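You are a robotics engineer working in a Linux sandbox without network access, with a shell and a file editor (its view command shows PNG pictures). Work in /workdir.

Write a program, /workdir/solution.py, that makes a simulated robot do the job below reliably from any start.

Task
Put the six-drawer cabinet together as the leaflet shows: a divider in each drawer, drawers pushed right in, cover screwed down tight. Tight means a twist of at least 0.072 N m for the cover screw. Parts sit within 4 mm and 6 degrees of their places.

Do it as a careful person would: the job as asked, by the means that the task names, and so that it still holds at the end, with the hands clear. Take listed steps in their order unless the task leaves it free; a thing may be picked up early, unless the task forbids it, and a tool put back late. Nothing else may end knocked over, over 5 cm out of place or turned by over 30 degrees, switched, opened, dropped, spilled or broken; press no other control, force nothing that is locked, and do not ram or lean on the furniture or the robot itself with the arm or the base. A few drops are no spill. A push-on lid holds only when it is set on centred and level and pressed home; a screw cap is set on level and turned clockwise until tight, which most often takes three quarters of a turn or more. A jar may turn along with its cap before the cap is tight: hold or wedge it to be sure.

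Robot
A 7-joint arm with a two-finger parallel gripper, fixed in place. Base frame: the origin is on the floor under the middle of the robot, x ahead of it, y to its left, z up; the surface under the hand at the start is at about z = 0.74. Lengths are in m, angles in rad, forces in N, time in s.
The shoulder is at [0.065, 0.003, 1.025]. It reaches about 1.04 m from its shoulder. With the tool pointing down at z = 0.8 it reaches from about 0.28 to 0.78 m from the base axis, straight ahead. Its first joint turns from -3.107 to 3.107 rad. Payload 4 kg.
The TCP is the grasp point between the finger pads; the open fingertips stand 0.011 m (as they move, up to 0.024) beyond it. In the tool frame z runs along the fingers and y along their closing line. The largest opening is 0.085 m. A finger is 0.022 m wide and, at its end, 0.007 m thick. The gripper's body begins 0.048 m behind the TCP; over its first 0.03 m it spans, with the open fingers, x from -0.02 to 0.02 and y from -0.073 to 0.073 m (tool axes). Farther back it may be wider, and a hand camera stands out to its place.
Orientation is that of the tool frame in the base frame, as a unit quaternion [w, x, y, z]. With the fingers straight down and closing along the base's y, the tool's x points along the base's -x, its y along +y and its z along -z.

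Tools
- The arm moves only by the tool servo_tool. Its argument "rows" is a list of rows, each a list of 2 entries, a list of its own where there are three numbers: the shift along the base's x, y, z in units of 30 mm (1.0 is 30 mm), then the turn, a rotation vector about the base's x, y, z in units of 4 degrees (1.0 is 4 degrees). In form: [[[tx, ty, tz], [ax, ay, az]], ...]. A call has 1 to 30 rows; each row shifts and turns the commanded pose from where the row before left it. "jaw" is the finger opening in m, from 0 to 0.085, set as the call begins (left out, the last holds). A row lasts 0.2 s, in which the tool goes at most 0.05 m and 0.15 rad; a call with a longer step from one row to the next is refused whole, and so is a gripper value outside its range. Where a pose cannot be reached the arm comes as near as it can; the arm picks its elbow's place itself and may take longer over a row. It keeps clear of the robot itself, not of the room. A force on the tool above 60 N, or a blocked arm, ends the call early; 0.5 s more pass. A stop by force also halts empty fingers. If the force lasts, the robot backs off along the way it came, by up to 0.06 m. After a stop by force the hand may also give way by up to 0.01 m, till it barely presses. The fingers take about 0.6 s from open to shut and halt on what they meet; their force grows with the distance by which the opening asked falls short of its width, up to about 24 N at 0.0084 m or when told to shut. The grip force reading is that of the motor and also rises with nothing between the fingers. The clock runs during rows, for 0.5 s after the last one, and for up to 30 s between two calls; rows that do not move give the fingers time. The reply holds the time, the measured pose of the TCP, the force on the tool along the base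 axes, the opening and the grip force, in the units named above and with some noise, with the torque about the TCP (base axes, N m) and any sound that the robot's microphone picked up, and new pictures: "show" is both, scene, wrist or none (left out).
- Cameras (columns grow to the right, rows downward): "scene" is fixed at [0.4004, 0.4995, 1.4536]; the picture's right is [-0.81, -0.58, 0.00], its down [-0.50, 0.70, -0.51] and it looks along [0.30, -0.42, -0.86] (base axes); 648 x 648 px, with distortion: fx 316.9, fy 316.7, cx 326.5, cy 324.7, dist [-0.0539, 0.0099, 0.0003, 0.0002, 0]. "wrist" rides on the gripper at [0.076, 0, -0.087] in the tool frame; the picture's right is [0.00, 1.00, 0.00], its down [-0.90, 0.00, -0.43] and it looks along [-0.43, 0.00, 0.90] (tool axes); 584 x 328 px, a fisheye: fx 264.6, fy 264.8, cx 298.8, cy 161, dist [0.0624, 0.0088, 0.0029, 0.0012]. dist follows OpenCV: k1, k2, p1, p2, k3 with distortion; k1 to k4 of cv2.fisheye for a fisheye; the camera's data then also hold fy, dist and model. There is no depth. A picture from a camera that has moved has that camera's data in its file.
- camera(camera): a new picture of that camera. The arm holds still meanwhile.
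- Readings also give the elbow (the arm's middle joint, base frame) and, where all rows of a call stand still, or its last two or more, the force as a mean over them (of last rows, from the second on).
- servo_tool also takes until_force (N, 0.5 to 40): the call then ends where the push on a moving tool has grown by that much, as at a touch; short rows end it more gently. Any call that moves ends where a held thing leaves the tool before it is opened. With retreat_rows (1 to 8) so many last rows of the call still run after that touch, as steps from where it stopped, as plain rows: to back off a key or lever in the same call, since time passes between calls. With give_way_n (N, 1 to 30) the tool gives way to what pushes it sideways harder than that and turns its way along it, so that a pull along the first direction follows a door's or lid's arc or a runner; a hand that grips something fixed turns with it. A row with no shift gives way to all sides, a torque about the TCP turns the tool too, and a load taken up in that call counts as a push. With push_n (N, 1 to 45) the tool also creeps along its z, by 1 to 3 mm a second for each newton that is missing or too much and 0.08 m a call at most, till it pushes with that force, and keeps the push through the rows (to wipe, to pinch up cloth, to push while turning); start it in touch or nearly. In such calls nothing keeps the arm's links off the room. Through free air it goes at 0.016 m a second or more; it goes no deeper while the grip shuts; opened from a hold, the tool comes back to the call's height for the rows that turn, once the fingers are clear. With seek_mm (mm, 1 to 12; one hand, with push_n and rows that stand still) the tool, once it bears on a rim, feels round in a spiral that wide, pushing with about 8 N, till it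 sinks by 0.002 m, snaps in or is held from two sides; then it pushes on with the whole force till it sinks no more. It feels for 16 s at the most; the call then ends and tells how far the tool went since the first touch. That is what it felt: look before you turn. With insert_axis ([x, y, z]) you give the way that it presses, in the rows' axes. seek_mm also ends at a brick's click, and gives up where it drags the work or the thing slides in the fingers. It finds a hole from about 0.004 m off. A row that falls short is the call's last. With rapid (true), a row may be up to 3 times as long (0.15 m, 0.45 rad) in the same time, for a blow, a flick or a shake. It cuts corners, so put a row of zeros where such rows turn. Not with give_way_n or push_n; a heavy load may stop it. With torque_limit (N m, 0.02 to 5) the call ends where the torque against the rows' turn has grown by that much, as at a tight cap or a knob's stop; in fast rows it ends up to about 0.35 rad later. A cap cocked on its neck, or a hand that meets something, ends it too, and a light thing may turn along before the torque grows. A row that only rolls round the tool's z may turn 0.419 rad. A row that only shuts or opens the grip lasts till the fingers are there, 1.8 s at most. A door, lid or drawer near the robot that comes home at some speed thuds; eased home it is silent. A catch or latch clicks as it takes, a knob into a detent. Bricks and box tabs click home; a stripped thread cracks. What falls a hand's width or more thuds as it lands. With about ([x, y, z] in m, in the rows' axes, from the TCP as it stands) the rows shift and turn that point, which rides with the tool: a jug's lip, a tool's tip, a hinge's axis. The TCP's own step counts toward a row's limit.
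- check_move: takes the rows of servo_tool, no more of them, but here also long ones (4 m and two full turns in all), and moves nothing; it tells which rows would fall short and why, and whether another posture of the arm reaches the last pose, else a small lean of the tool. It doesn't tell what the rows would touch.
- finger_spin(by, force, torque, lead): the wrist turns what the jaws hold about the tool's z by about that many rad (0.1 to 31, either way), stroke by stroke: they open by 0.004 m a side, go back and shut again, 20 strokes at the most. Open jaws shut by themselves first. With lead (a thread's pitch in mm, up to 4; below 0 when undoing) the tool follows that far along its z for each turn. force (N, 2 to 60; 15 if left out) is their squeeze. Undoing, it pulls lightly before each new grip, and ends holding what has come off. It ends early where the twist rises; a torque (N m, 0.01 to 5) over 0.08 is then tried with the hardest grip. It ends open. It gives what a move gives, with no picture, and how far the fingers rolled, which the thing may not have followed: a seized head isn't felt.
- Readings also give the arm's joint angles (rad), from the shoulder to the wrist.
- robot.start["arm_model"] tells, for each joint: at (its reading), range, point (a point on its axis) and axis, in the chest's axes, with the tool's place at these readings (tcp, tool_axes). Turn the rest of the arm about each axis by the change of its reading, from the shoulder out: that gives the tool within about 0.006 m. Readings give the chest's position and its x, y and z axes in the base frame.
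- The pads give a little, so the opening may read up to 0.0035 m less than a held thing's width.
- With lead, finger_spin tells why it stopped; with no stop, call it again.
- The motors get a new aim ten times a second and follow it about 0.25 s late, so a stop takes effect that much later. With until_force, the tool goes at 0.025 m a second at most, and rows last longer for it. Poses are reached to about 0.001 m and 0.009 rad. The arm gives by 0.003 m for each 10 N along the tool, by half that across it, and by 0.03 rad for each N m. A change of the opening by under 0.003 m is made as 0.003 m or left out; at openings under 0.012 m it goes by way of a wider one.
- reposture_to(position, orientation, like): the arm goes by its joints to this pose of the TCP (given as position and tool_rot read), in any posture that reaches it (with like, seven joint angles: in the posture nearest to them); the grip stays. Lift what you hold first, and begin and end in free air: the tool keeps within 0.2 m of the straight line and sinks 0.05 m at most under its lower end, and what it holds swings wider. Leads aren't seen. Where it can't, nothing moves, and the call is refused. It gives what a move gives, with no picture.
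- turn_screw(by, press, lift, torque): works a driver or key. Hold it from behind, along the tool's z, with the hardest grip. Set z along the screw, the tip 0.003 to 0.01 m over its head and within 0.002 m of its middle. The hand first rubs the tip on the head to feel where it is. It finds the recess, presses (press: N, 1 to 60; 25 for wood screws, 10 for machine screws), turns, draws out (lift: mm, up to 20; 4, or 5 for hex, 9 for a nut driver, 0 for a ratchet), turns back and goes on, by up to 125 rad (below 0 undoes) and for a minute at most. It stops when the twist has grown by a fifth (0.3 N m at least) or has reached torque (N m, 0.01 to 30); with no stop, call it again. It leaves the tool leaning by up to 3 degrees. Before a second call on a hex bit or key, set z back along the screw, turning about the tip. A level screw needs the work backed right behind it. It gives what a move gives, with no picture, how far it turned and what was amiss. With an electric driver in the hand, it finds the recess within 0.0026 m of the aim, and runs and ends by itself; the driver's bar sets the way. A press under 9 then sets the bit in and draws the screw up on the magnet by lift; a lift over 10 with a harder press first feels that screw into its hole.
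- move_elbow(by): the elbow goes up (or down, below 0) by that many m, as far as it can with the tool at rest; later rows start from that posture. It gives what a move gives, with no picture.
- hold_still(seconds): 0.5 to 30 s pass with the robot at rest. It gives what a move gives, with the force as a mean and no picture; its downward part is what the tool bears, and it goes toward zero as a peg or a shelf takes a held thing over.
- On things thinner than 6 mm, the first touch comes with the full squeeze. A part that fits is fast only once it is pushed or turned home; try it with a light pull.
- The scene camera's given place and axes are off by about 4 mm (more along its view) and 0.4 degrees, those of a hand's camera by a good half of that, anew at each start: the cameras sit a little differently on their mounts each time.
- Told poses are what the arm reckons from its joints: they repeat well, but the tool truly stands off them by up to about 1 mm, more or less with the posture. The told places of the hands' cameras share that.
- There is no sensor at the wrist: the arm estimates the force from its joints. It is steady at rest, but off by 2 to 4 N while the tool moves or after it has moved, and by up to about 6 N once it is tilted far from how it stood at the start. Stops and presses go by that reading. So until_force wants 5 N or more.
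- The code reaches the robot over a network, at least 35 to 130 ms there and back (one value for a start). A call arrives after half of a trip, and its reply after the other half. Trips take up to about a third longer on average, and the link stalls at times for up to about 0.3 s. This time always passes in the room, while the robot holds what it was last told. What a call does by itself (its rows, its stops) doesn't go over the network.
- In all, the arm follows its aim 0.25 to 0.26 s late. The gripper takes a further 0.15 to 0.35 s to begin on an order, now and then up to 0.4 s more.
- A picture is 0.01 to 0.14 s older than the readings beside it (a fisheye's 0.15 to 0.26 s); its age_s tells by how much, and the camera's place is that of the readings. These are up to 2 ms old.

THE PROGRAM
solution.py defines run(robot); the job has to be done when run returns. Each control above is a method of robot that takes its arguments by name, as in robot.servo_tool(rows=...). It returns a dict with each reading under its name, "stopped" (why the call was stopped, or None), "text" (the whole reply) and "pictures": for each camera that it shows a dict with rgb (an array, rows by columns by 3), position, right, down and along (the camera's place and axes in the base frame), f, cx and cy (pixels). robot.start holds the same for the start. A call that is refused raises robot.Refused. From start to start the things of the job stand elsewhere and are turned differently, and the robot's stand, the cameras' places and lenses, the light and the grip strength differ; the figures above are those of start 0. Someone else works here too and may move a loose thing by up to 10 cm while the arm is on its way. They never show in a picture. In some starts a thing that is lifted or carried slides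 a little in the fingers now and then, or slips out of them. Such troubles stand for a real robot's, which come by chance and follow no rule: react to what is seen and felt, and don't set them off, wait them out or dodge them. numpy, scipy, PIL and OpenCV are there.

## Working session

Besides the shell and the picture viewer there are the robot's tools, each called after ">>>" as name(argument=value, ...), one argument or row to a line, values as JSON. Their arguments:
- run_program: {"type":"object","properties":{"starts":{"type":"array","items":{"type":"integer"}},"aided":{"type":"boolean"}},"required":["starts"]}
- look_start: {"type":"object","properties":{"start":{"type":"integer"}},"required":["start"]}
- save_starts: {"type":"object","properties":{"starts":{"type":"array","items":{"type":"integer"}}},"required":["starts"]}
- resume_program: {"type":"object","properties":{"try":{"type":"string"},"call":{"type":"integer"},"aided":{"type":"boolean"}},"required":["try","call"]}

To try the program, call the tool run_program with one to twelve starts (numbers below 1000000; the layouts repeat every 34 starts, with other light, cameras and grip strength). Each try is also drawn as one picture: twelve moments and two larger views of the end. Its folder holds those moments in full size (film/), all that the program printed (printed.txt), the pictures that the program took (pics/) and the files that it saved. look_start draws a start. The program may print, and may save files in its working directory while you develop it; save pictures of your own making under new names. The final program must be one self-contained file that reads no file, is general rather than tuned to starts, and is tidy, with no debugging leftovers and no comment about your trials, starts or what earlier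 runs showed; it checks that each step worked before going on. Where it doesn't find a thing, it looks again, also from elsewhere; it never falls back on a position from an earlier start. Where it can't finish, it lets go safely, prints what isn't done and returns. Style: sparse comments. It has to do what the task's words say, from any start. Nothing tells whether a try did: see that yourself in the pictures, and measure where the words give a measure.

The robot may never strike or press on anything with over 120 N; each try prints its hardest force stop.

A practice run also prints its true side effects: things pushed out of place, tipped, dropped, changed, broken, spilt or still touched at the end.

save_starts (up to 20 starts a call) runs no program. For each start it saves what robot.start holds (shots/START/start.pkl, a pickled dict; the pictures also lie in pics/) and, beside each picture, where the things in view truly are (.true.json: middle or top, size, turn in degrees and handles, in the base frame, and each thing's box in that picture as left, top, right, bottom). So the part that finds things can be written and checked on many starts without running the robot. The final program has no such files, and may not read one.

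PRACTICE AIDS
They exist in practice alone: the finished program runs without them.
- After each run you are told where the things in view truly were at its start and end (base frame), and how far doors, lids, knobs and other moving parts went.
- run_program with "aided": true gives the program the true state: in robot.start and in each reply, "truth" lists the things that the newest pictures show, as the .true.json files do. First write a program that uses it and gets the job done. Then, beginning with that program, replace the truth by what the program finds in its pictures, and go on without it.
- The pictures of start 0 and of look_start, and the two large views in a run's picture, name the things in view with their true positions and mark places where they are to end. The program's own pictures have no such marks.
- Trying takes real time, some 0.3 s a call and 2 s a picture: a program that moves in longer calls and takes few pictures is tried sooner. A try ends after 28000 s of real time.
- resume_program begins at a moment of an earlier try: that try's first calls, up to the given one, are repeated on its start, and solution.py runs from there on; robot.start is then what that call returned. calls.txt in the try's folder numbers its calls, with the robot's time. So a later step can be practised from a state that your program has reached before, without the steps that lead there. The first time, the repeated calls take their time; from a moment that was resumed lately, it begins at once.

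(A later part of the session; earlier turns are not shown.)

```bash
cd /workdir && cat src/d_sight.py
```

```text
# ---------------------------------------------------------------- pictures

# log(red / green) and log(blue / green), less the table's
TINTS = {'table': [(0, 0)], 'grey': [(-0.06, 0.15)], 'teal': [(-0.3, 0.28)], 'wood': [(0.2, -0.1)],
         'blue': [(-0.4, 0.75), (-0.7, 1.0)], 'yellow': [(0.2, -0.8), (0.22, -1.5)], 'other': [(-0.6, -0.3), (0.7, -0.3)]}
COLOURS = list(TINTS)


class View:
    """A picture of the wrist camera, with the tool's pose and the opening at that moment."""

    def __init__(self, reply, mount):
        self.lens = picture = reply['pictures']['wrist']
        self.width = reply['width']
        self.image = picture['rgb'].astype(np.float32)
        axes = Rotation.from_matrix(np.stack([picture['right'], picture['down'], picture['along']], 1)).as_matrix()
        self.tool = pose(reply['position'], axes @ MOUNT[:3, :3].T)
        self.camera = self.tool @ mount
        grain = np.abs(self.image - cv2.GaussianBlur(self.image, (0, 0), 2))
        self.faint = 0.8 + 1.1 * np.median(grain)
        self.labels = None

    def project(self, points):
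        p, lens = apply(inv(self.camera), points), self.lens
        r = np.hypot(p[..., 0], p[..., 1]) + 1e-12
        angle = np.arctan2(r, p[..., 2])
        scale = angle * np.polyval(list(lens['dist'][3::-1]) + [1], angle ** 2) / r
        return np.stack([p[..., 0] * scale * lens['f'] + lens['cx'], p[..., 1] * scale * lens['fy'] + lens['cy']], -1)

    def shows(self, points, others=(), border=4):
        """Which points lie in the picture, not hidden by the hand or the other parts."""
        pixels, eye = self.project(points), self.camera[:3, 3]
        seen = ((pixels > border) & (pixels < np.array(self.image.shape[1::-1]) - 1 - border)).all(1)
        for boxes, T in [(finger_boxes(self.width), self.tool)] + [(part.shape.boxes, part.pose) for part in others]:
            seen[seen] = ~hides(boxes, apply(inv(T), eye), apply(inv(T), points[seen]))
        return seen

    def tones(self, blur=1.2):
        """Per pixel: the two colour ratios and the brightness, as logarithms."""
        r, g, b = np.log(cv2.GaussianBlur(self.image, (0, 0), blur) + 3).transpose(2, 0, 1)
        return np.stack([r - g, b - g, g], -1)

    def colours(self, points, table):
        """The index in COLOURS of what the picture shows at these points."""
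        if self.labels is None:
            tones = self.tones() - table
            away = [np.min([np.linalg.norm(tones[..., :2] - tint, axis=-1) for tint in TINTS[name]], 0) for name in COLOURS]
            self.labels = np.argmin(away, 0)
            self.labels[(self.labels < 2) & (tones[..., 2] < -1.2)] = COLOURS.index('other')
        return self.labels[self.cells(self.project(points))]

    def cells(self, pixels):
        """Rows and columns of the nearest pixels."""
        pixels = np.clip(np.rint(pixels).astype(int), 0, np.array(self.image.shape[1::-1]) - 1)
        return pixels[..., 1], pixels[..., 0]

    def likeness(self, colour, table):
        """Per pixel, from -1 to 1, how much more it is like this colour than like any other, glare allowed for."""
        tones, white = self.tones(0.8) - table, np.array(TINTS['grey'][0])
        own = np.min([np.linalg.norm(tones[..., :2] - tint - glare * (white - tint), axis=-1) + 0.06 * glare
                      for tint in TINTS[colour] for glare in (0, 0.2, 0.4, 0.6)], 0)
        rest = np.min([np.linalg.norm(tones[..., :2] - tint, axis=-1)
                       for name in COLOURS if name != colour for tint in TINTS[name]], 0)
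        return np.where((colour == 'grey') & (tones[..., 2] < -1), -1, np.clip((rest - own) / 0.08, -1, 1))

    def edges(self, parts):
        """For each of 12 directions, how far each pixel is from an edge that runs so and is none of the parts'."""
        smooth = cv2.GaussianBlur(self.image, (0, 0), 0.9)
        dx, dy = (cv2.Sobel(smooth, -1, *order, scale=1 / 8) for order in ((1, 0), (0, 1)))
        xx, yy, xy = ((a * b).sum(2) for a, b in ((dx, dx), (dy, dy), (dx, dy)))
        across, slope = 0.5 * np.arctan2(2 * xy, xx - yy), np.sqrt(xx + yy)
        grid, step = np.mgrid[:slope.shape[0], :slope.shape[1]], np.array([np.sin(across), np.cos(across)])
        flanks = np.maximum(*(ndimage.map_coordinates(slope, grid + k * step, order=1) for k in (-1, 1)))
        ridge = slope > np.maximum(1.6 * self.faint, flanks)
        known = np.zeros((12,) + slope.shape, np.uint8)
        for part in parts:
            edges = Edges(self, part.shape, part.pose, [other for other in parts if other is not part], 0, 9999)
            bins = np.rint(np.arctan2(*edges.normals.T[::-1]) * 12 / np.pi).astype(int) % 12
            known[(bins, *self.cells(edges.pixels))] = 1
        maps = []
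        for i in range(12):
            along = ridge & (np.abs(wrap(2 * across - i * np.pi / 6)) < 0.55)
            old = cv2.dilate(known[i], np.ones((5, 5))) > 0
            maps.append(np.minimum(*(cv2.distanceTransform(np.uint8(~mask), cv2.DIST_L2, 3) + extra
                                     for mask, extra in ((along & ~old, 0), (along, 1.5)))))
        return np.array(maps)

    def ground(self, size):
        """The picture without what is smaller than so many pixels, and how much each pixel stands out from that."""
        plain = copy.copy(self)
        plain.image, plain.labels = np.float32(cv2.medianBlur(np.uint8(self.image), size)), None
        return plain, np.abs(self.tones(0.8) - plain.tones(0.8)) @ np.float32([1, 2, 0.5])

    def steel(self, table):
        """Per pixel, how much greyer and brighter it is than the ground round it; a shadow counts for little."""
        own, plain = (view.tones(0.8) - table for view in (self, self.ground(41)[0]))
        tinge, rest = (np.linalg.norm(tones[..., :2] - TINTS['grey'][0], axis=-1) for tones in (plain, own))
        light = (own - plain)[..., 2]
        return np.float32(np.minimum(3 * np.maximum(tinge - rest, 0) + np.maximum(0.5 * light, -0.25 * light), 0.45))


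def table_tone(views):
    tones = np.concatenate([view.tones(2)[10:200:3, 100:-100:3].reshape(-1, 3) for view in views])
    counts, *bins = np.histogram2d(tones[:, 0], tones[:, 1], 100, [[-1, 1], [-1, 1]])
    counts = ndimage.gaussian_filter(counts, 1)
    # The table is the most yellowish of the colours that fill much of the pictures.
    peaks = np.argwhere((counts == ndimage.maximum_filter(counts, 5)) & (counts > 0.3 * counts.max()))
    i, j = peaks[peaks[:, 1].argmin()]
    return np.median(tones[np.linalg.norm(tones[:, :2] - [bins[0][i] + 0.01, bins[1][j] + 0.01], axis=1) < 0.05], 0)


# ---------------------------------------------------------------- fitting a shape's edges to pictures

class Edges:
    """The edges that a picture shows across a shape's outline, up to reach pixels from it."""

    def __init__(self, view, shape, T, others, reach, most=900):
        self.view = view
        local, tangents = shape.outline(apply(inv(T), view.camera[:3, 3]))
        points, tangents = apply(T, local), tangents @ T[:3, :3].T
        pixels = view.project(points)
        along = (view.project(points + 1e-3 * tangents) - pixels) / 1e-3
        length = np.linalg.norm(along, axis=1)
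        keep = np.flatnonzero((isinstance(shape, Lines) | view.shows(points, others)) & (length > 2))
        keep = keep[::len(keep) // most + 1]
        self.local, self.pixels, self.normals = local[keep], pixels[keep], unit(along[keep])[:, ::-1] * [-1, 1]
        broadside = np.linalg.norm(np.cross(unit(points - view.camera[:3, 3]), unit(tangents)), axis=1)
        self.worth = np.minimum(2 * broadside, 1)[keep]
        along = unit(along[keep]) * np.clip(length[keep, None] / 10, 0.25, 1)
        steps = np.arange(-np.ceil(2 * reach) - 5, np.ceil(2 * reach) + 6) / 2
        self.offsets = steps[4:-4]
        self.peaks = self.strength = np.zeros((0, len(self.offsets)))
        if len(keep):
            xy = (self.pixels[:, None] + steps[:, None] * self.normals[:, None]).astype(np.float32)
            profile = np.mean([cv2.remap(view.image, xy + np.float32(k * along[:, None]), None, cv2.INTER_CUBIC,
                                         borderMode=cv2.BORDER_REPLICATE) for k in (-2.4, -1.2, 0, 1.2, 2.4)], 0)
            slope = np.linalg.norm(2 * ndimage.gaussian_filter1d(profile, 1.3, axis=1, order=1), axis=2)[:, 3:-3]
            before, at, after = slope[:, :-2], slope[:, 1:-1], slope[:, 2:]
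            self.peaks = self.offsets + 0.25 * (before - after) / np.minimum(before - 2 * at + after, -1e-6)
            self.strength = np.clip((at / view.faint - 1) / 2.5, 0, 1) * ((at > before) & (at >= after))

    def match(self, spread):
        """Takes the likeliest edge for each point; gives how many points' worth of the outline are borne out."""
        merit = self.strength * np.exp(-0.5 * (np.clip(self.peaks / spread, -9, 9)) ** 2)
        best = np.arange(len(merit)), merit.argmax(1)
        self.weights = self.strength[best]
        self.found = self.pixels + self.normals * np.where(self.weights > 0, self.peaks[best], 0)[:, None]
        return merit[best] @ self.worth

    def misfit(self, T, pivot):
        """Pixels from the outline to the matched edges, and how the outline answers to a nudge about the pivot."""
        points = apply(T, self.local)
        pixels = self.view.project(points)
        pull = np.stack([((self.view.project(points + 1e-5 * axis) - pixels) * self.normals).sum(1) / 1e-5
                         for axis in pivot[:3, :3].T], 1)
        return ((self.found - pixels) * self.normals).sum(1), np.c_[pull, np.cross(apply(inv(pivot), points), pull)]

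    def trust(self, miss, spread):
        return self.weights * self.worth / (1 + (miss / spread) ** 2) ** 2 / 0.7 ** 2


def slack(x=0.0, y=0.0, z=0.0, rx=0.0, ry=0.0, rz=0.0):
    """How far a pose may be off, in mm and degrees."""
    return np.array([x * MM, y * MM, z * MM, rx * DEG, ry * DEG, rz * DEG]) + 1e-7


def search(shape, T, views, doubt, pivot, others):
    """The nudge within the doubt that puts most of the outline on edges, tried over the three widest ways."""
    sets = [Edges(view, shape, T, others, 1, 900 // len(views)) for view in views]
    for edges in sets:
        edges.match(1)
    motion = np.concatenate([edges.misfit(T, pivot)[1] for edges in sets]) * doubt
    if len(motion) < 3:
        return np.zeros(6)
    travel = np.sqrt(np.mean(motion ** 2, 0))
    ways = np.argsort(-travel)[:3]
    counts = np.clip(np.ceil(travel[ways] / 0.6), 1, 14).astype(int)
    blur = max(0.6, 0.8 * (travel[ways] / counts).max())
    reach = min(np.percentile(np.abs(motion[:, ways]).sum(1), 90) + 2, 45)
    sets = [Edges(view, shape, T, others, reach, 900 // len(views)) for view in views]
    strength = np.concatenate([edges.strength * edges.worth[:, None] for edges in sets])
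    merit = ndimage.grey_dilation(np.log(strength + 1e-3), mode='nearest',
                                  structure=-0.5 * (np.arange(-12, 13)[None] / 2 / blur) ** 2)
    merit = np.exp(merit).astype(np.float32)
    merit[:, [0, -1]] = 0
    grid = np.array(list(itertools.product(*[np.linspace(-1, 1, 2 * n + 1) for n in counts])), np.float32)
    columns = np.float32(2 * motion[:, ways]) @ grid.T + np.float32(merit.shape[1] / 2)
    score = np.take_along_axis(merit, np.clip(columns, 0, merit.shape[1] - 1).astype(np.int32), 1).mean(0)
    step = np.zeros(6)
    step[ways] = grid[np.argmax(score * (1 - 0.03 * (grid ** 2).sum(1)))]
    return step * doubt


def fit(shape, T, views, doubt, pivot=None, others=()):
    """The pose near T that suits the pictures, the share of the outline that they bear out, and its point count."""
    pivot = T if pivot is None else pivot
    step = search(shape, T, views, doubt, pivot, others)
    for spread in (1.5, 1.0, 0.7):
        sets = [Edges(view, shape, nudge(T, step, pivot), others, 2 * spread) for view in views]
        merit, count = sum(edges.match(spread) for edges in sets), sum(edges.worth.sum() for edges in sets)
        for _ in range(3):
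            normal, pull = np.diag(4 / doubt ** 2), -4 * step / doubt ** 2
            for edges in sets:
                miss, motion = edges.misfit(nudge(T, step, pivot), pivot)
                weighed = motion.T * edges.trust(miss, spread)
                normal, pull = normal + weighed @ motion, pull + weighed @ miss
            step = step + np.linalg.solve(normal, pull)
    return nudge(T, step, pivot), merit / max(count, 8), count


def fit_held(shape, T, view, pivot, others):
    """As fit, for a part between the pads: it can slide and swivel along them, and hardly move across them."""
    options = [fit(shape, T, [view], slack(1.5, 0.7, 1.2, 0.7, 1.2, 0.7), pivot, others)]
    for swivel in (0, -5, 5, -10, 10, -16, 16):
        slid, share, count = fit(shape, nudge(T, slack(z=2, ry=swivel), pivot), [view],
                                 slack(6, 0.7, 6, 0.7, 3.5, 0.7), pivot, others)
        options.append((slid, share - 0.04 - 0.002 * abs(swivel), count))
    return max(options, key=lambda option: (option[1] - 0.3) * option[2])


def plate_end(part, T, view, table):
    """How far along its length a plate seen edge-on stands from T, by the lower corner nearer the camera."""
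    side, offsets = np.sign(apply(inv(T), view.camera[:3, 3])[0]), np.arange(-60, 61) * 1e-4
    points = apply(T, [[(side * (part.shape.high[0] + x), y * part.shape.high[1], 0) for y in (-0.4, 0, 0.4)]
                       for x in offsets])
    profile = cv2.remap(view.image, np.float32(view.project(points)), None, cv2.INTER_CUBIC).mean(1)
    tones = np.log(np.maximum(ndimage.gaussian_filter1d(profile, 3, axis=0), 0) + 3)
    tints = tones[:, [0, 2]] - tones[:, [1]] - table[:2]
    change = np.linalg.norm(tints[20:] - tints[:-20], axis=1)
    edge = 10 + np.argmax(change >= max(0.6 * change.max(), 0.15))
    if change.max() < 0.15 or np.linalg.norm(tints[:edge - 9].mean(0) - TINTS[part.kind.colour][0]) > 0.3:
        return np.inf
    slope = np.linalg.norm(ndimage.gaussian_filter1d(profile, 3.5, axis=0, order=1), axis=1)
    return side * offsets[edge + np.argmax(slope[edge:edge + 13])]


def lying_screw(views, spot, table, parts):
    """The pose of a screw that lies near a spot on a plain level, and how well its silhouette and its edges match."""
    xy = np.stack(np.mgrid[-56:57, -56:57], -1) * 0.5 * MM
    points = spot + np.dstack([xy, np.full(xy.shape[:2], 0.0033)])
    steel = np.mean([cv2.remap(view.steel(table), np.float32(view.project(points)), None, cv2.INTER_LINEAR)
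                     for view in views], 0)
    options = []
    for yaw in np.arange(0, 360, 5) * DEG:
        local = xy[28:-28, 28:-28] @ turn(z=yaw)[:2, :2]
        along, across = np.abs(np.array([local, local - [0.0067, 0]]) / MM).transpose(3, 0, 1, 2)
        out = np.minimum(np.maximum(along[0] - 8.7, across[0] - 2.1), np.maximum(along[1] - 2.4, across[1] - 4.15))
        figure = np.float32(np.clip(0.5 - out, 0, 1))
        score = np.nan_to_num(cv2.matchTemplate(steel, figure, cv2.TM_CCOEFF_NORMED, mask=np.float32(out < 4)), posinf=0)
        cell = np.unravel_index(score.argmax(), score.shape)
        options.append((flat(*spot + np.r_[xy[28:, 28:][cell], 0], yaw) @ LYING, score[cell]))
    options.sort(key=lambda option: -option[1])
    ends = options[0], next(option for option in options if option[0][:3, 2] @ options[0][0][:3, 2] < -0.8)
    fits = [(*fit(SCREW, T, views, slack(1, 1, 0, rz=3), pose(spot), parts)[:2], match) for T, match in ends]
    return max(fits, key=lambda option: option[1] + option[2])


def screw_in_hole(views, seat):
    """The pose of a screw in a wide hole, upright or leaning on the rim, and how well the pictures bear it out."""
    options, pivot = [fit(SCREW, seat, views, slack(1.5, 1.5, 0))[:2]], seat @ shift(z=0.0035)
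    for angle in np.arange(8) * np.pi / 4:
        T = nudge(seat, slack(rx=10 * np.cos(angle), ry=10 * np.sin(angle)), pivot)
        T, share, _ = fit(SCREW, T, views, slack(0.5, 0.5, 0.5, 4, 4), pivot)
        options.append((T, share - 0.08))
    return max(options, key=lambda option: option[1])


def screw_near(views, spot, table, parts):
    """The pose of a screw that lies or stands near a spot on a plain level; None if the pictures show something else."""
    T, share, match = lying_screw(views, spot, table, parts)
    foot = shift(*apply(T, SCREW.centre)[:2], spot[2])
    for stance in (foot, foot @ shift(z=0.0175) @ DOWN):
        standing, borne, count = fit(SCREW, stance, views, slack(7, 7, 0), pose(spot), parts)
        if borne > share + 0.1 and count > 40:
            T, share = standing, borne
    metal, beside = [], []
    for view in views:
        grey = view.likeness('grey', table)
        metal.append(grey[view.cells(view.project(apply(T, np.linspace(0.002, 0.016, 8)[:, None] * UP)))].mean())
        angles = np.arange(120) * 3 * DEG
        circle = np.c_[np.cos(angles), np.sin(angles)] @ view.camera[:3, :2].T
        rings = apply(T, SCREW.centre) + np.arange(15, 28, 3)[:, None, None] * MM * circle
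        beside.append(np.median(((grey > 0) & (view.ground(41)[1] > 0.12))[view.cells(view.project(rings))].sum(1)))
    # Metal that goes on beyond a screw's length may be the shaft of a tool.
    return T if max(metal) > 0.2 and match + share > (1.13 if min(beside) < 2 else 1.28) else None


def support(shape, T, views, others=()):
    """The share of the outline that the pictures bear out; a middling one if little of it is seen."""
    sets = [Edges(view, shape, T, others, 2) for view in views]
    return (sum(edges.match(0.8) for edges in sets) + 3) / (sum(edges.worth.sum() for edges in sets) + 10)


def facing(shape, T, views, others=()):
    """By how much the pictures favour the pose over the same turned about."""
    return support(shape.marks(), T, views, others) - support(shape.marks(), T @ ABOUT, views, others)


def calibrate(views, known, mount, height):
    """Adjusts the camera's mount, the table's height, the parts' poses and the arm's small errors to one another."""
    pairs, parts = [], [part for part in known if not part.base]
    for (i, view), (j, part) in itertools.product(enumerate(views), enumerate(parts)):
        others = [other for other in known if other is not part]
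        if view.shows(apply(part.pose, part.shape.corners)).sum() >= 4:
            T, share, count = fit(part.shape, part.pose, [view], slack(9, 9, 4, rz=4), others=others)
            if share > 0.35 and count > 60:
                pairs.append((i, j, T, others))
    doubt = np.concatenate([slack(3, 3, 3, 0.3, 0.3, 0.3), [0.5 * MM]]
                           + [slack(0.4, 0.4, 0.4, 0.04, 0.04, 0.04)] * len(views) + [slack(30, 30, 0, rz=20)] * len(parts))
    state, tools, places = np.zeros(len(doubt)), [view.tool for view in views], [part.pose for part in parts]
    sets = [Edges(views[i], parts[j].shape, T, others, 2) for i, j, T, others in pairs]
    pads = [Edges(view, PADS, fit(PADS, view.tool, [view], slack(5, 5, 8))[0], (), 2) for view in views[::2]]
    for spread in (8, 3, 1.5, 1.0, 0.7, 0.7):
        if spread < 1.5:
            sets = [Edges(views[i], parts[j].shape, parts[j].pose, others, 2 * spread) for i, j, _, others in pairs]
        normal, pull = np.diag(1 / doubt ** 2), -state / doubt ** 2
        for (i, j, _, _), edges in zip(pairs, sets):
            edges.match(min(spread, 1))
            miss, by_part = edges.misfit(parts[j].pose, places[j])
            by_mount, by_arm = (-edges.misfit(parts[j].pose, pivot)[1] for pivot in (views[i].camera, tools[i]))
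            motion = np.c_[by_mount, by_part[:, 2], by_arm, by_part]
            columns = np.r_[0:7, 7 + 6 * i + np.arange(6), 7 + 6 * (len(views) + j) + np.arange(6)]
            weighed = motion.T * edges.trust(miss, spread)
            normal[np.ix_(columns, columns)] += weighed @ motion
            pull[columns] += weighed @ miss
        for edges, step in zip(pads, state[7:].reshape(-1, 6)[::2]):
            edges.match(1)
            miss, motion = edges.misfit(nudge(edges.view.tool, step, edges.view.tool), edges.view.camera)
            normal[:6, :6] += motion.T * edges.trust(miss, spread) @ motion
            pull[:6] -= motion.T * edges.trust(miss, spread) @ miss
        state += np.linalg.solve(normal, pull)
        steps, fixed = state[7:].reshape(-1, 6), nudge(mount, state[:6], mount)
        for view, tool, step in zip(views, tools, steps):
            view.camera = nudge(tool, step, tool) @ fixed
        for part, place, step in zip(parts, places, steps[len(views):]):
            part.move_to(shift(z=state[6]) @ nudge(place, step, place))
    return fixed, height + state[6]


# ---------------------------------------------------------------- finding a part that lies anyhow

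def evidence(views, points, colour, table, parts):
    """Per point, from -1 to 1, how far the pictures tell of something of this colour that is none of the parts."""
    votes = np.array([np.float32(view.likeness(colour, table))[view.cells(view.project(points))] for view in views])
    some = np.flatnonzero((votes > 0.3).sum(0) > len(views) // 8)
    votes, voters = votes[:, some], np.full(len(some), 0.25 * len(views))
    for view, vote in zip(views, votes):
        eye, seen = view.camera[:3, 3], view.shows(points[some], parts)
        vote *= seen
        new = view.shows(eye + 3 * (points[some[vote > 0]] - eye), [part for part in parts if part.kind.colour == colour])
        vote[vote > 0] *= np.where(new, 1, 0.25)
        voters += 0.75 * seen
    total = np.full(len(points), -1.0)
    total[some] = np.maximum((np.minimum(votes, 1.5 * votes).sum(0) - 0.5) / voters, -1)
    return total


class Search:
    """Anneals many poses of a shape toward those that fill a field of evidence and put their edges on the pictures'."""

    def __init__(self, shape, field, origin, cell, views, parts):
        self.shape, self.field, self.origin, self.cell = shape, field, origin, cell
        self.views = [(view, view.edges(parts)) for view in views]
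        self.middle = (shape.points.min(0) + shape.points.max(0)) / 2 * UP
        self.radius = np.linalg.norm(shape.high - shape.centre)
        chosen = np.linspace(0, len(shape.points) - 1, 60).astype(int)
        self.edge, self.tangents = shape.points[chosen] - self.middle, unit(shape.tangents[chosen])
        pull = np.minimum(0.7 * cell, shape.high - shape.centre)
        inner = np.r_[shape.points[chosen], (shape.points[chosen[::2]] + shape.points[chosen[::-2]]) / 2]
        self.inner = np.clip(inner, shape.low + pull, shape.high - pull) - self.middle

    def score(self, R, at, blur):
        """blur is how far a pose may be off."""
        turned = R.as_matrix().transpose(0, 2, 1)
        cells = (self.inner @ turned + at[:, None] - self.origin) / self.cell
        score = ndimage.map_coordinates(self.field, cells.transpose(2, 0, 1), order=1, cval=-1).mean(1)
        points, tangents = self.edge @ turned + at[:, None], self.tangents @ turned
        for view, distances in self.views if blur < 0.15 * self.radius else ():
            pixels = view.project(points)
            along = view.project(points + 1e-4 * tangents) - pixels
            bins = np.rint(np.arctan2(along[..., 0], -along[..., 1]) * 12 / np.pi).astype(int) % 12
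            near = 1 / (1 + (distances[(bins, *view.cells(pixels))] / (1 + blur * 600)) ** 2)
            score += 1.5 * near.mean(1) / len(self.views)
        return score

    def poses(self):
        """The distinct poses that come out, the best first."""
        rng = np.random.default_rng(0)
        marked = ndimage.gaussian_filter(np.maximum(self.field, 0), self.radius / self.cell / 4).ravel() ** 3 + 1e-15
        cells = np.unravel_index(rng.choice(len(marked), 30000, p=marked / marked.sum()), self.field.shape)
        at, R = self.origin + self.cell * np.c_[cells], Rotation.from_quat(rng.normal(size=(30000, 4)))
        scores = self.score(R, at, self.radius)
        for stage, spread in enumerate(np.geomspace(0.3, 0.006, 24)):
            keep = np.argsort(-scores)[:max(16, int(500 * 0.8 ** stage))]
            noise = rng.normal(size=(len(keep), 30, 6)) * spread * (np.arange(30) > 0)[:, None]
            at = (at[keep, None] + 0.5 * self.radius * noise[..., :3]).reshape(-1, 3)
            R = Rotation.from_rotvec(noise[..., 3:].reshape(-1, 3)) * R[np.repeat(keep, 30)]
            scores = self.score(R, at, spread * self.radius)
            best = scores.reshape(-1, 30).argmax(1) + 30 * np.arange(len(keep))
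            R, at, scores = R[best], at[best], scores[best]
        found = []
        for i in np.argsort(-scores):
            T = pose(at[i], R[i].as_matrix()) @ pose(-self.middle)
            if all(self.shape.apart(T, other) > 0.004 for other in found):
                found.append(T)
        return found

    def filled(self, T):
        return self.score(Rotation.from_matrix(T[None, :3, :3]), apply(T, [self.middle]), self.radius)[0]


def locate(part, views, far_views, spot, height, table, parts):
    """The pose of a part that lies anyhow near a spot, and how well the pictures bear it out."""
    shape = part.shape
    radius = np.linalg.norm(shape.high - shape.centre)
    cell, reach = min(0.004, radius / 14), 1.2 * radius + 0.025
    origin = np.r_[spot[:2] - reach, max(height - cell / 2, spot[2] - reach)]
    grid = np.stack(np.mgrid[tuple(slice(a, b, cell) for a, b in zip(origin, spot + reach))], -1)
    points = grid.reshape(-1, 3)
    field = evidence(views + far_views, points, part.kind.colour, table, parts)
    for other in parts:
        field[field > -1] -= inside(other.shape.boxes, apply(inv(other.pose), points[field > -1]), -cell / 2)
    search = Search(shape, (field - (points[:, 2] < height)).reshape(grid.shape[:3]), origin, cell, views, parts)
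    middle, options = pose(search.middle), []
    for guess in search.poses()[:3]:
        guesses = [guess @ middle @ turn(*np.pi * axis) @ inv(middle) for axis in np.r_[np.zeros((1, 3)), np.eye(3)]]
        for T in [max(guesses, key=lambda T: T[2, 2])] if part.kind.holder else guesses:
            for doubt in (slack(2, 2, 2, 0.5, 0.5, 0.5), slack(1, 1, 1, 2, 2, 2)):
                T, share, count = fit(shape, T, views, doubt, T @ middle, parts)
            sunk = max(0, height - 0.003 - apply(T, shape.boxes.transpose(0, 2, 1))[..., 2].min())
            merit = share * count / (count + 15) + min(0, search.filled(T) - 0.1) - 30 * sunk + 0.02 * T[2, 2]
            options.append((merit, (merit - 0.33) * count, T))
    # A pose with few edges in sight suits a bare outline well; the one that accounts for more edges is the true one.
    return max(options, key=lambda option: option[1])[2], max(option[0] for option in options)
```

```bash
cd /workdir && cat src/g_job.py
```

```text
# ---------------------------------------------------------------- the job

class Job(Bench):
    def __init__(self, robot):
        super().__init__(robot)
        self.step, self.due, self.hauls = 'finding the parts', None, 0
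        self.screw, self.tight, self.blanks, self.searches = Part('screw'), [], [], 0

    def recover(self, trouble):
        """Frees the hand, finds out how things stand, and sets fallen parts right."""
        if self.held and self.held.kind.holder and self.origin:
            self.put_back()
        elif self.held:
            self.lay_down()
        elif self.arm.tool[2, 3] < self.height + 0.15:
            self.move(self.arm.within_reach(self.arm.aim @ shift(z=-0.04)), pace=0.01)
        for screw in self.named('screw'):
            if not screw.fitted:
                screw.rest_on(None)
                self.parts.remove(screw)
        if not isinstance(trouble, Slid):
            self.survey()
        if self.due:
            self.adopt(*self.due)
        for part in sorted(self.parts, key=lambda part: -part.centre[2]):
            self.tidy(part)

    def adopt(self, part, base, seat):
        """Counts a part as fitted if it has dropped right into the seat that it was bound for."""
        place = base.pose @ seat
        if part.fallen and {part, base} <= set(self.parts) and part.shape.apart(place, part.pose) < 0.0028:
            halves = [np.eye(4)] + [ABOUT] * part.kind.even
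            if part.kind.holder or any(gap(place @ half, part.pose)[1] < 0.1 for half in halves):
                part.fallen = False
                part.move_to(place)
                part.rest_on(base)

    def bring_frame(self):
        """Moves the empty frame nearer if the arm would not reach all over it."""
        if self.hauls < 3 and not self.frame.load and not self.roomy(self.frame.pose, 0.012):
            self.hauls += 1
            self.fetch(self.frame, lambda T: 0 if self.roomy(T, 0.025) else 1 if self.roomy(T, 0.015) else np.inf)

    def pick(self, loose, base, seats):
        """Takes the handiest of the loose parts so that it can go to one of the seats on the base; gives that seat."""
        ways = self.ways_to(loose[0], [base.pose @ seat for seat in seats])
        ways = [(cost, grip, inv(base.pose) @ end) for cost, grip, end in ways]
        for _ in range(3 * bool(ways)):
            cost, grip, seat, part = min(((*self.choose(part, part.pose, ways), part) for part in loose),
                                         key=lambda option: (option[0], self.arm.kin.polar(option[3].centre)[0]))
            if cost < 3:
                self.take(part, grip)
                return seat
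            if part.shape is not SCREW:
                self.survey()
            least = min([way[0] for way in ways if way[1].suits(part.kind.stances[0][0], 0)], default=0)
            self.fetch(part, lambda place: 3 * (self.choose(part, place, ways)[0] - least))
        raise Mishap('the %s cannot be taken' % loose[0].name)

    def install(self, name, base, meant, depth, push=0):
        for part in base.load:
            if part.name == name and gap(base.pose @ meant, part.pose)[0] < 0.025:
                return part
        self.step = 'fitting a %s into the %s' % (name, base.name)
        loose = [part for part in self.named(name) if not part.fitted]
        if not loose or base not in self.parts:
            raise Mishap('no %s is to be seen' % (base.name if loose else name))
        self.bring_frame()
        seat = self.pick(loose, base, [meant] + [meant @ ABOUT] * KINDS[name].even)
        part = self.held
        self.due = (part, base, shift(y=push) @ meant) if part.shape is not COVER else None
        self.insert(base, seat, depth)
        if push:
            self.move(self.tool_for(base.pose @ shift(y=push, z=0.0005) @ seat), pace=0.002, rest=1, until_force=6)
        self.release(base)
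        part.move_to(base.pose @ shift(y=push) @ meant)
        view = self.look(shift(z=0.05) @ self.arm.aim, pace=0.015)
        self.measure(base, view, slack(2, 2, 0.5, rz=1.5))
        if self.refine(part, view, slack(1.5, 3, 0, rz=1.5)) < 0.35:
            self.lose(part, 'does not sit right')
        return part

    def fill(self, name, base, floor):
        """Fits a row of drawers, each right back to the panel, and then their dividers."""
        y = DRAWER_HOME - (inv(self.frame.pose) @ base.pose)[1, 3]
        drawers = [self.install(name, base, shift(x, y - 0.0042, floor), 0.034, 0.0042) for x in BAYS]
        for drawer in drawers:
            self.install('divider', drawer, shift(z=0.0033), 0.0287)
        return drawers

    def push_in(self, drawer):
        """Pushes a drawer in by its knob with shut fingers."""
        home = inv(self.frame.pose) @ drawer.pose
        start, home[1, 3] = home[1, 3], DRAWER_HOME + 0.001
        knob = shift(0, -0.063, 0.006)
        ways = [(lean / 50, Grip(knob @ turn(x=lean * DEG) @ flat(0, -0.011, 0, yaw * DEG) @ DOWN, 0, 0), None)
                for lean in (0, 10, 20, 30) for yaw in (90, 270)]
        cost, grip, _ = self.choose(drawer, self.frame.pose @ shift(y=start - home[1, 3] - 0.008) @ home, ways)
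        if cost < 3:
            before, goal = (self.frame.pose @ shift(y=y) @ home @ grip.pose for y in (start - home[1, 3] - 0.008, 0))
            self.go(*self.route(before @ shift(z=-0.055)), jaw=0)
            self.go(before, pace=0.005, until_force=8)
            self.move(goal, pace=0.002, rest=1, until_force=7)
            self.go(before, before @ shift(z=-0.055), pace=0.01)

    def inspect(self, drawers):
        """Looks a row over before it is covered: dividers in place, drawers right in."""
        for _ in range(3):
            views = self.eyes_on(drawers[1].centre, 0.22)
            self.measure(self.frame, views[-1], slack(5, 5, 0.5, rz=3))
            for drawer in drawers:
                for part in drawer.family():
                    doubt = slack(1.5, 12, 0, rz=2) if part is drawer else slack(1, 1, 0, rz=1)
                    T, share, _ = fit(part.shape, part.pose, views, doubt, others=self.near(part))
                    if share < 0.35:
                        self.lose(part, 'is out of its place')
                    part.move_to(T)
            out = [drawer for drawer in drawers if (inv(self.frame.pose) @ drawer.pose)[1, 3] < DRAWER_HOME - 0.002]
            if not out:
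                return
            for drawer in out:
                self.push_in(drawer)
        raise Mishap('a drawer does not go right in')

    def find_screw(self):
        """The pose of a loose screw and its holder: one that stands in the rack, or else one that lies somewhere."""
        for rack in self.named('rack'):
            views = self.eyes_on(apply(rack.pose, (0, 0.127, 0.02)), 0.18)
            self.measure(rack, views[-1], slack(5, 5, 0.5, rz=3))
            for x in (-0.018, 0.018):
                T, share = screw_in_hole(views, rack.pose @ shift(x, 0.127, 0.0062))
                top = apply(T, [(0.002 * np.cos(a), 0.002 * np.sin(a), 0.0175) for a in range(6)])
                if share > 0.35 and np.mean([view.colours(top, self.tone) != COLOURS.index('wood') for view in views]) > 0.7:
                    return T, rack
        self.survey()
        taken = np.any([footprint(part.shape, part.pose, 0.003) for part in self.parts], 0)
        specks = self.plan.specks('table', 0, taken | ~self.workplace(0.16))
        for part in self.parts:
            if part.name in TOPS:
                z = part.pose[2, 3] + TOPS[part.name] - self.height
                plain = footprint(part.shape, part.pose)
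                if part.shape is COVER:
                    face, handle = (footprint(Shape([[-x, x, -y, y, 0, 9]]), part.pose) for x, y in ((86, 54), (58, 12)))
                    plain = face & ~handle
                specks += [(0.6 * clarity, spot) for clarity, spot in self.plan.specks(part.kind.colour, z, ~plain)]
        specks.sort(key=lambda speck: -speck[0] / (1 + sum(np.linalg.norm(speck[1] - old) < 0.01 for old in self.blanks)))
        for _, spot in specks[:6]:
            T = screw_near(self.eyes_on(spot, 0.16), spot, self.tone, self.parts)
            if T is not None:
                return T, None
            self.blanks.append(spot)
        self.searches += 1
        if self.searches % 3 == 0:
            # It may lie where the cabinet hides the table.
            behind = self.frame.centre + 0.1 * unit((self.frame.centre - self.arm.kin.shoulder) * [1, 1, 0])
            self.slide(lambda: -10 * np.linalg.norm(self.frame.centre - behind))
        raise Mishap('no screw is to be seen')

    def feel_in(self, cover, seat):
        """Taps the held screw on the cover till its tip sinks into the hole."""
        def over(rise, x=0.0, y=0.0):
            return self.tool_for(cover.pose @ shift(x, y, rise) @ seat)

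        screw = self.held
        view = self.look(*self.route(over(0.03)))
        self.measure_held(view)
        self.measure(cover, view, slack(5, 5, 0.5, rz=3))
        # The first tap, beside the hole, tells how far the tip stands out.
        spiral = [0.4 * np.sqrt(i) * np.array([np.cos(2.4 * i), np.sin(2.4 * i)]) for i in range(16)]
        offsets = [(0, 7), (0, 0), (0, 0)] + spiral
        rise = 0.006
        for tap, (x, y) in enumerate(np.array(offsets) * MM):
            aim = over(rise, x, y) if rise > 0 else over(rise, 0.7 * x, 0.7 * y)
            self.go(shift(z=max(0, aim[2, 3] - self.arm.aim[2, 3])) @ self.arm.aim, aim, pace=0.005)
            if tap:
                self.arm.settle(aim, [self.hold[:3, 3]], 0.3 * MM)
            self.move(shift(z=-rise - 0.0085) @ self.arm.aim, pace=0.001, until_force=5)
            sunk = (cover.pose @ seat)[2, 3] - screw.pose[2, 3]
            if not tap and abs(sunk) > 0.005:
                raise Mishap('the screw has shifted in the fingers')
            if sunk > 0.0053:
                return
            # Part way down, the tip stands on the frame beside the thread.
            rise = -0.0025 if tap and sunk > 0.0028 else 0.0016
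            if rise > 0 and (not tap or abs(sunk) > 0.001):
                view = self.look()
                self.measure(cover, view, slack(2, 2, 0.3, rz=1))
                sight = screw.pose[:3, 3] - view.camera[:3, 3]
                T = pose(sight * sunk / sight[2]) @ screw.pose
                pivot = flat(*T[:3, 3], np.arctan2(sight[1], sight[0]))
                T, share, _ = fit(SCREW, T, [view], slack(2.5, 1, 0, 1.5, 5), pivot)
                if share < 0.3:
                    raise Mishap('the screw has shifted in the fingers')
                self.hold = inv(view.tool) @ T
        raise Mishap('the screw does not go in')

    def over_hole(self, cover, hole, rise, swing):
        at = apply(cover.pose, hole[:3, 3])
        return tool_pose(at + rise * UP, np.pi + self.arm.kin.polar(at)[1] + swing * DEG)

    def head_height(self, cover, hole, swings):
        """How high a screw's head tops the cover at this hole, seen from these sides; None if there is none."""
        views = []
        for swing in swings:
            goal = self.arm.within_reach(self.over_hole(cover, hole, 0.045, swing))
            view = self.look(*(self.route(goal) if gap(goal, self.arm.aim)[0] > 0.05 else [goal]), jaw=0.03)
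            self.measure(cover, view, slack(3, 3, 0.3, rz=1.5))
            view.camera, view.tool = inv(cover.pose @ hole) @ view.camera, inv(cover.pose @ hole) @ view.tool
            views.append(view)
        T, share, _ = fit(HEAD, shift(z=0.007), views, slack(1.5, 1.5, 5))
        return T[2, 3] if share > 0.45 else None

    def spin(self, cover, hole, rise, **how):
        """Turns the screw with the fingertips so high over the cover; tells whether its twist stopped them."""
        goal = self.over_hole(cover, hole, rise + fingertip(0.0085), -60)
        self.go(shift(z=0.012) @ goal, jaw=0.02)
        self.go(shift(z=0.002) @ goal, pace=0.003, until_force=8)
        self.arm.settle(shift(z=0.002) @ goal, [fingertip(0.0085) * UP], 0.35 * MM)
        self.move(shift(z=goal[2, 3] - self.arm.tool[2, 3]) @ self.arm.aim, pace=0.001, until_force=6)
        stop = self.arm.note(self.robot.finger_spin(**how))['stopped'] or ''
        self.go(shift(z=0.015) @ self.arm.aim, pace=0.008, jaw=0.02)
        if 'nothing' in stop:
            raise Mishap('the fingers have missed the screw')
        return 'twist' in stop or 'too hard' in stop

    def tighten(self, screw, cover, hole):
        """Spins the screw down till its head bears on the cover and the hardest grip has twice failed to turn it on."""
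        firm = 0
        for _ in range(14):
            height = self.head_height(cover, hole, (80, -80)) or self.head_height(cover, hole, (-40, 30, 110))
            if not height:
                self.lose(screw, 'does not stand in its hole')
            if height > 0.0065:
                self.spin(cover, hole, height - 0.005, by=15, lead=0.7, torque=0.1)
            else:
                stuck = self.spin(cover, hole, 0.0005, by=15 if height > 0.0037 else 7, lead=0.05, torque=0.2, force=60)
                firm += height < (0.005 if stuck else 0.0037)
            if firm == 2:
                return
        raise Mishap('the screw does not get tight')

    def screw_in(self, cover, hole):
        self.step = 'screwing the cover down'
        screw = next((part for part in cover.load if gap(part.pose, cover.pose @ hole)[0] < 0.025), None)
        if not screw:
            screw, (place, holder) = self.screw, self.find_screw()
            screw.pose, screw.fallen = place, False
            screw.rest_on(holder)
            self.parts.append(screw)
            self.feel_in(cover, self.pick([screw], cover, [hole @ turn(z=yaw * DEG) for yaw in range(0, 360, 20)]))
            self.release(cover)
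            screw.pose, self.screw = cover.pose @ hole @ shift(z=-0.009), Part('screw')
            self.go(shift(z=0.02) @ self.arm.aim, pace=0.008)
        if screw not in self.tight:
            self.tighten(screw, cover, hole)
            self.tight.append(screw)

    def assemble(self):
        """Does the leaflet's steps in their order, passing over those that are done."""
        self.install('back panel', self.frame, shift(0, 0.0515, 0.0156), 0.0724)
        base, floor = self.frame, 0.0156
        for drawer, lid, seat, depth in [('blue drawer', 'shelf', shift(0, -0.0025, 0.0498), 0.0382),
                                         ('yellow drawer', 'cover', shift(z=0.086), 0.004)]:
            if not any(part.fitted for part in self.named(lid)):
                self.inspect(self.fill(drawer, base, floor))
            base, floor = self.install(lid, self.frame, seat, depth), 0.0035
        holes = [shift(x, 0, 0.007) for x in (-0.094, 0.094)]
        for hole in sorted(holes, key=lambda hole: -self.arm.kin.polar((base.pose @ hole)[:3, 3])[0]):
            self.screw_in(base, hole)

    def work(self):
        """Assembles, putting things right after each mishap, for as long as it gets on; gives the mishap that ended it."""
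        trouble, most, patience = None, -1, 0
        while True:
            try:
                self.recover(trouble)
                return self.assemble()
            except Exception as mishap:
                trouble = mishap.with_traceback(None)
            done = sum(part.fitted for part in self.parts) + len(self.tight)
            most, patience = (done, 25) if done > most else (most, patience - 1)
            if not patience:
                return trouble

    def withdraw(self):
        """Lets go of anything still held and takes the hand clear."""
        for step in (lambda: self.held and self.lay_down(),
                     lambda: self.go(*self.route(self.eye_on(np.r_[0.45, 0, self.height], 0.45))[:-1], jaw=0.05)):
            try:
                step()
            except (Mishap, self.robot.Refused) as mishap:
                print('Could not withdraw in good order: %s.' % mishap)


def run(robot):
    job = Job(robot)
    trouble = job.work()
    job.withdraw()
    if trouble:
        print('Not done: %s and the steps after it; %s.' % (job.step, trouble))
    else:
        print('The cabinet is assembled.')
```

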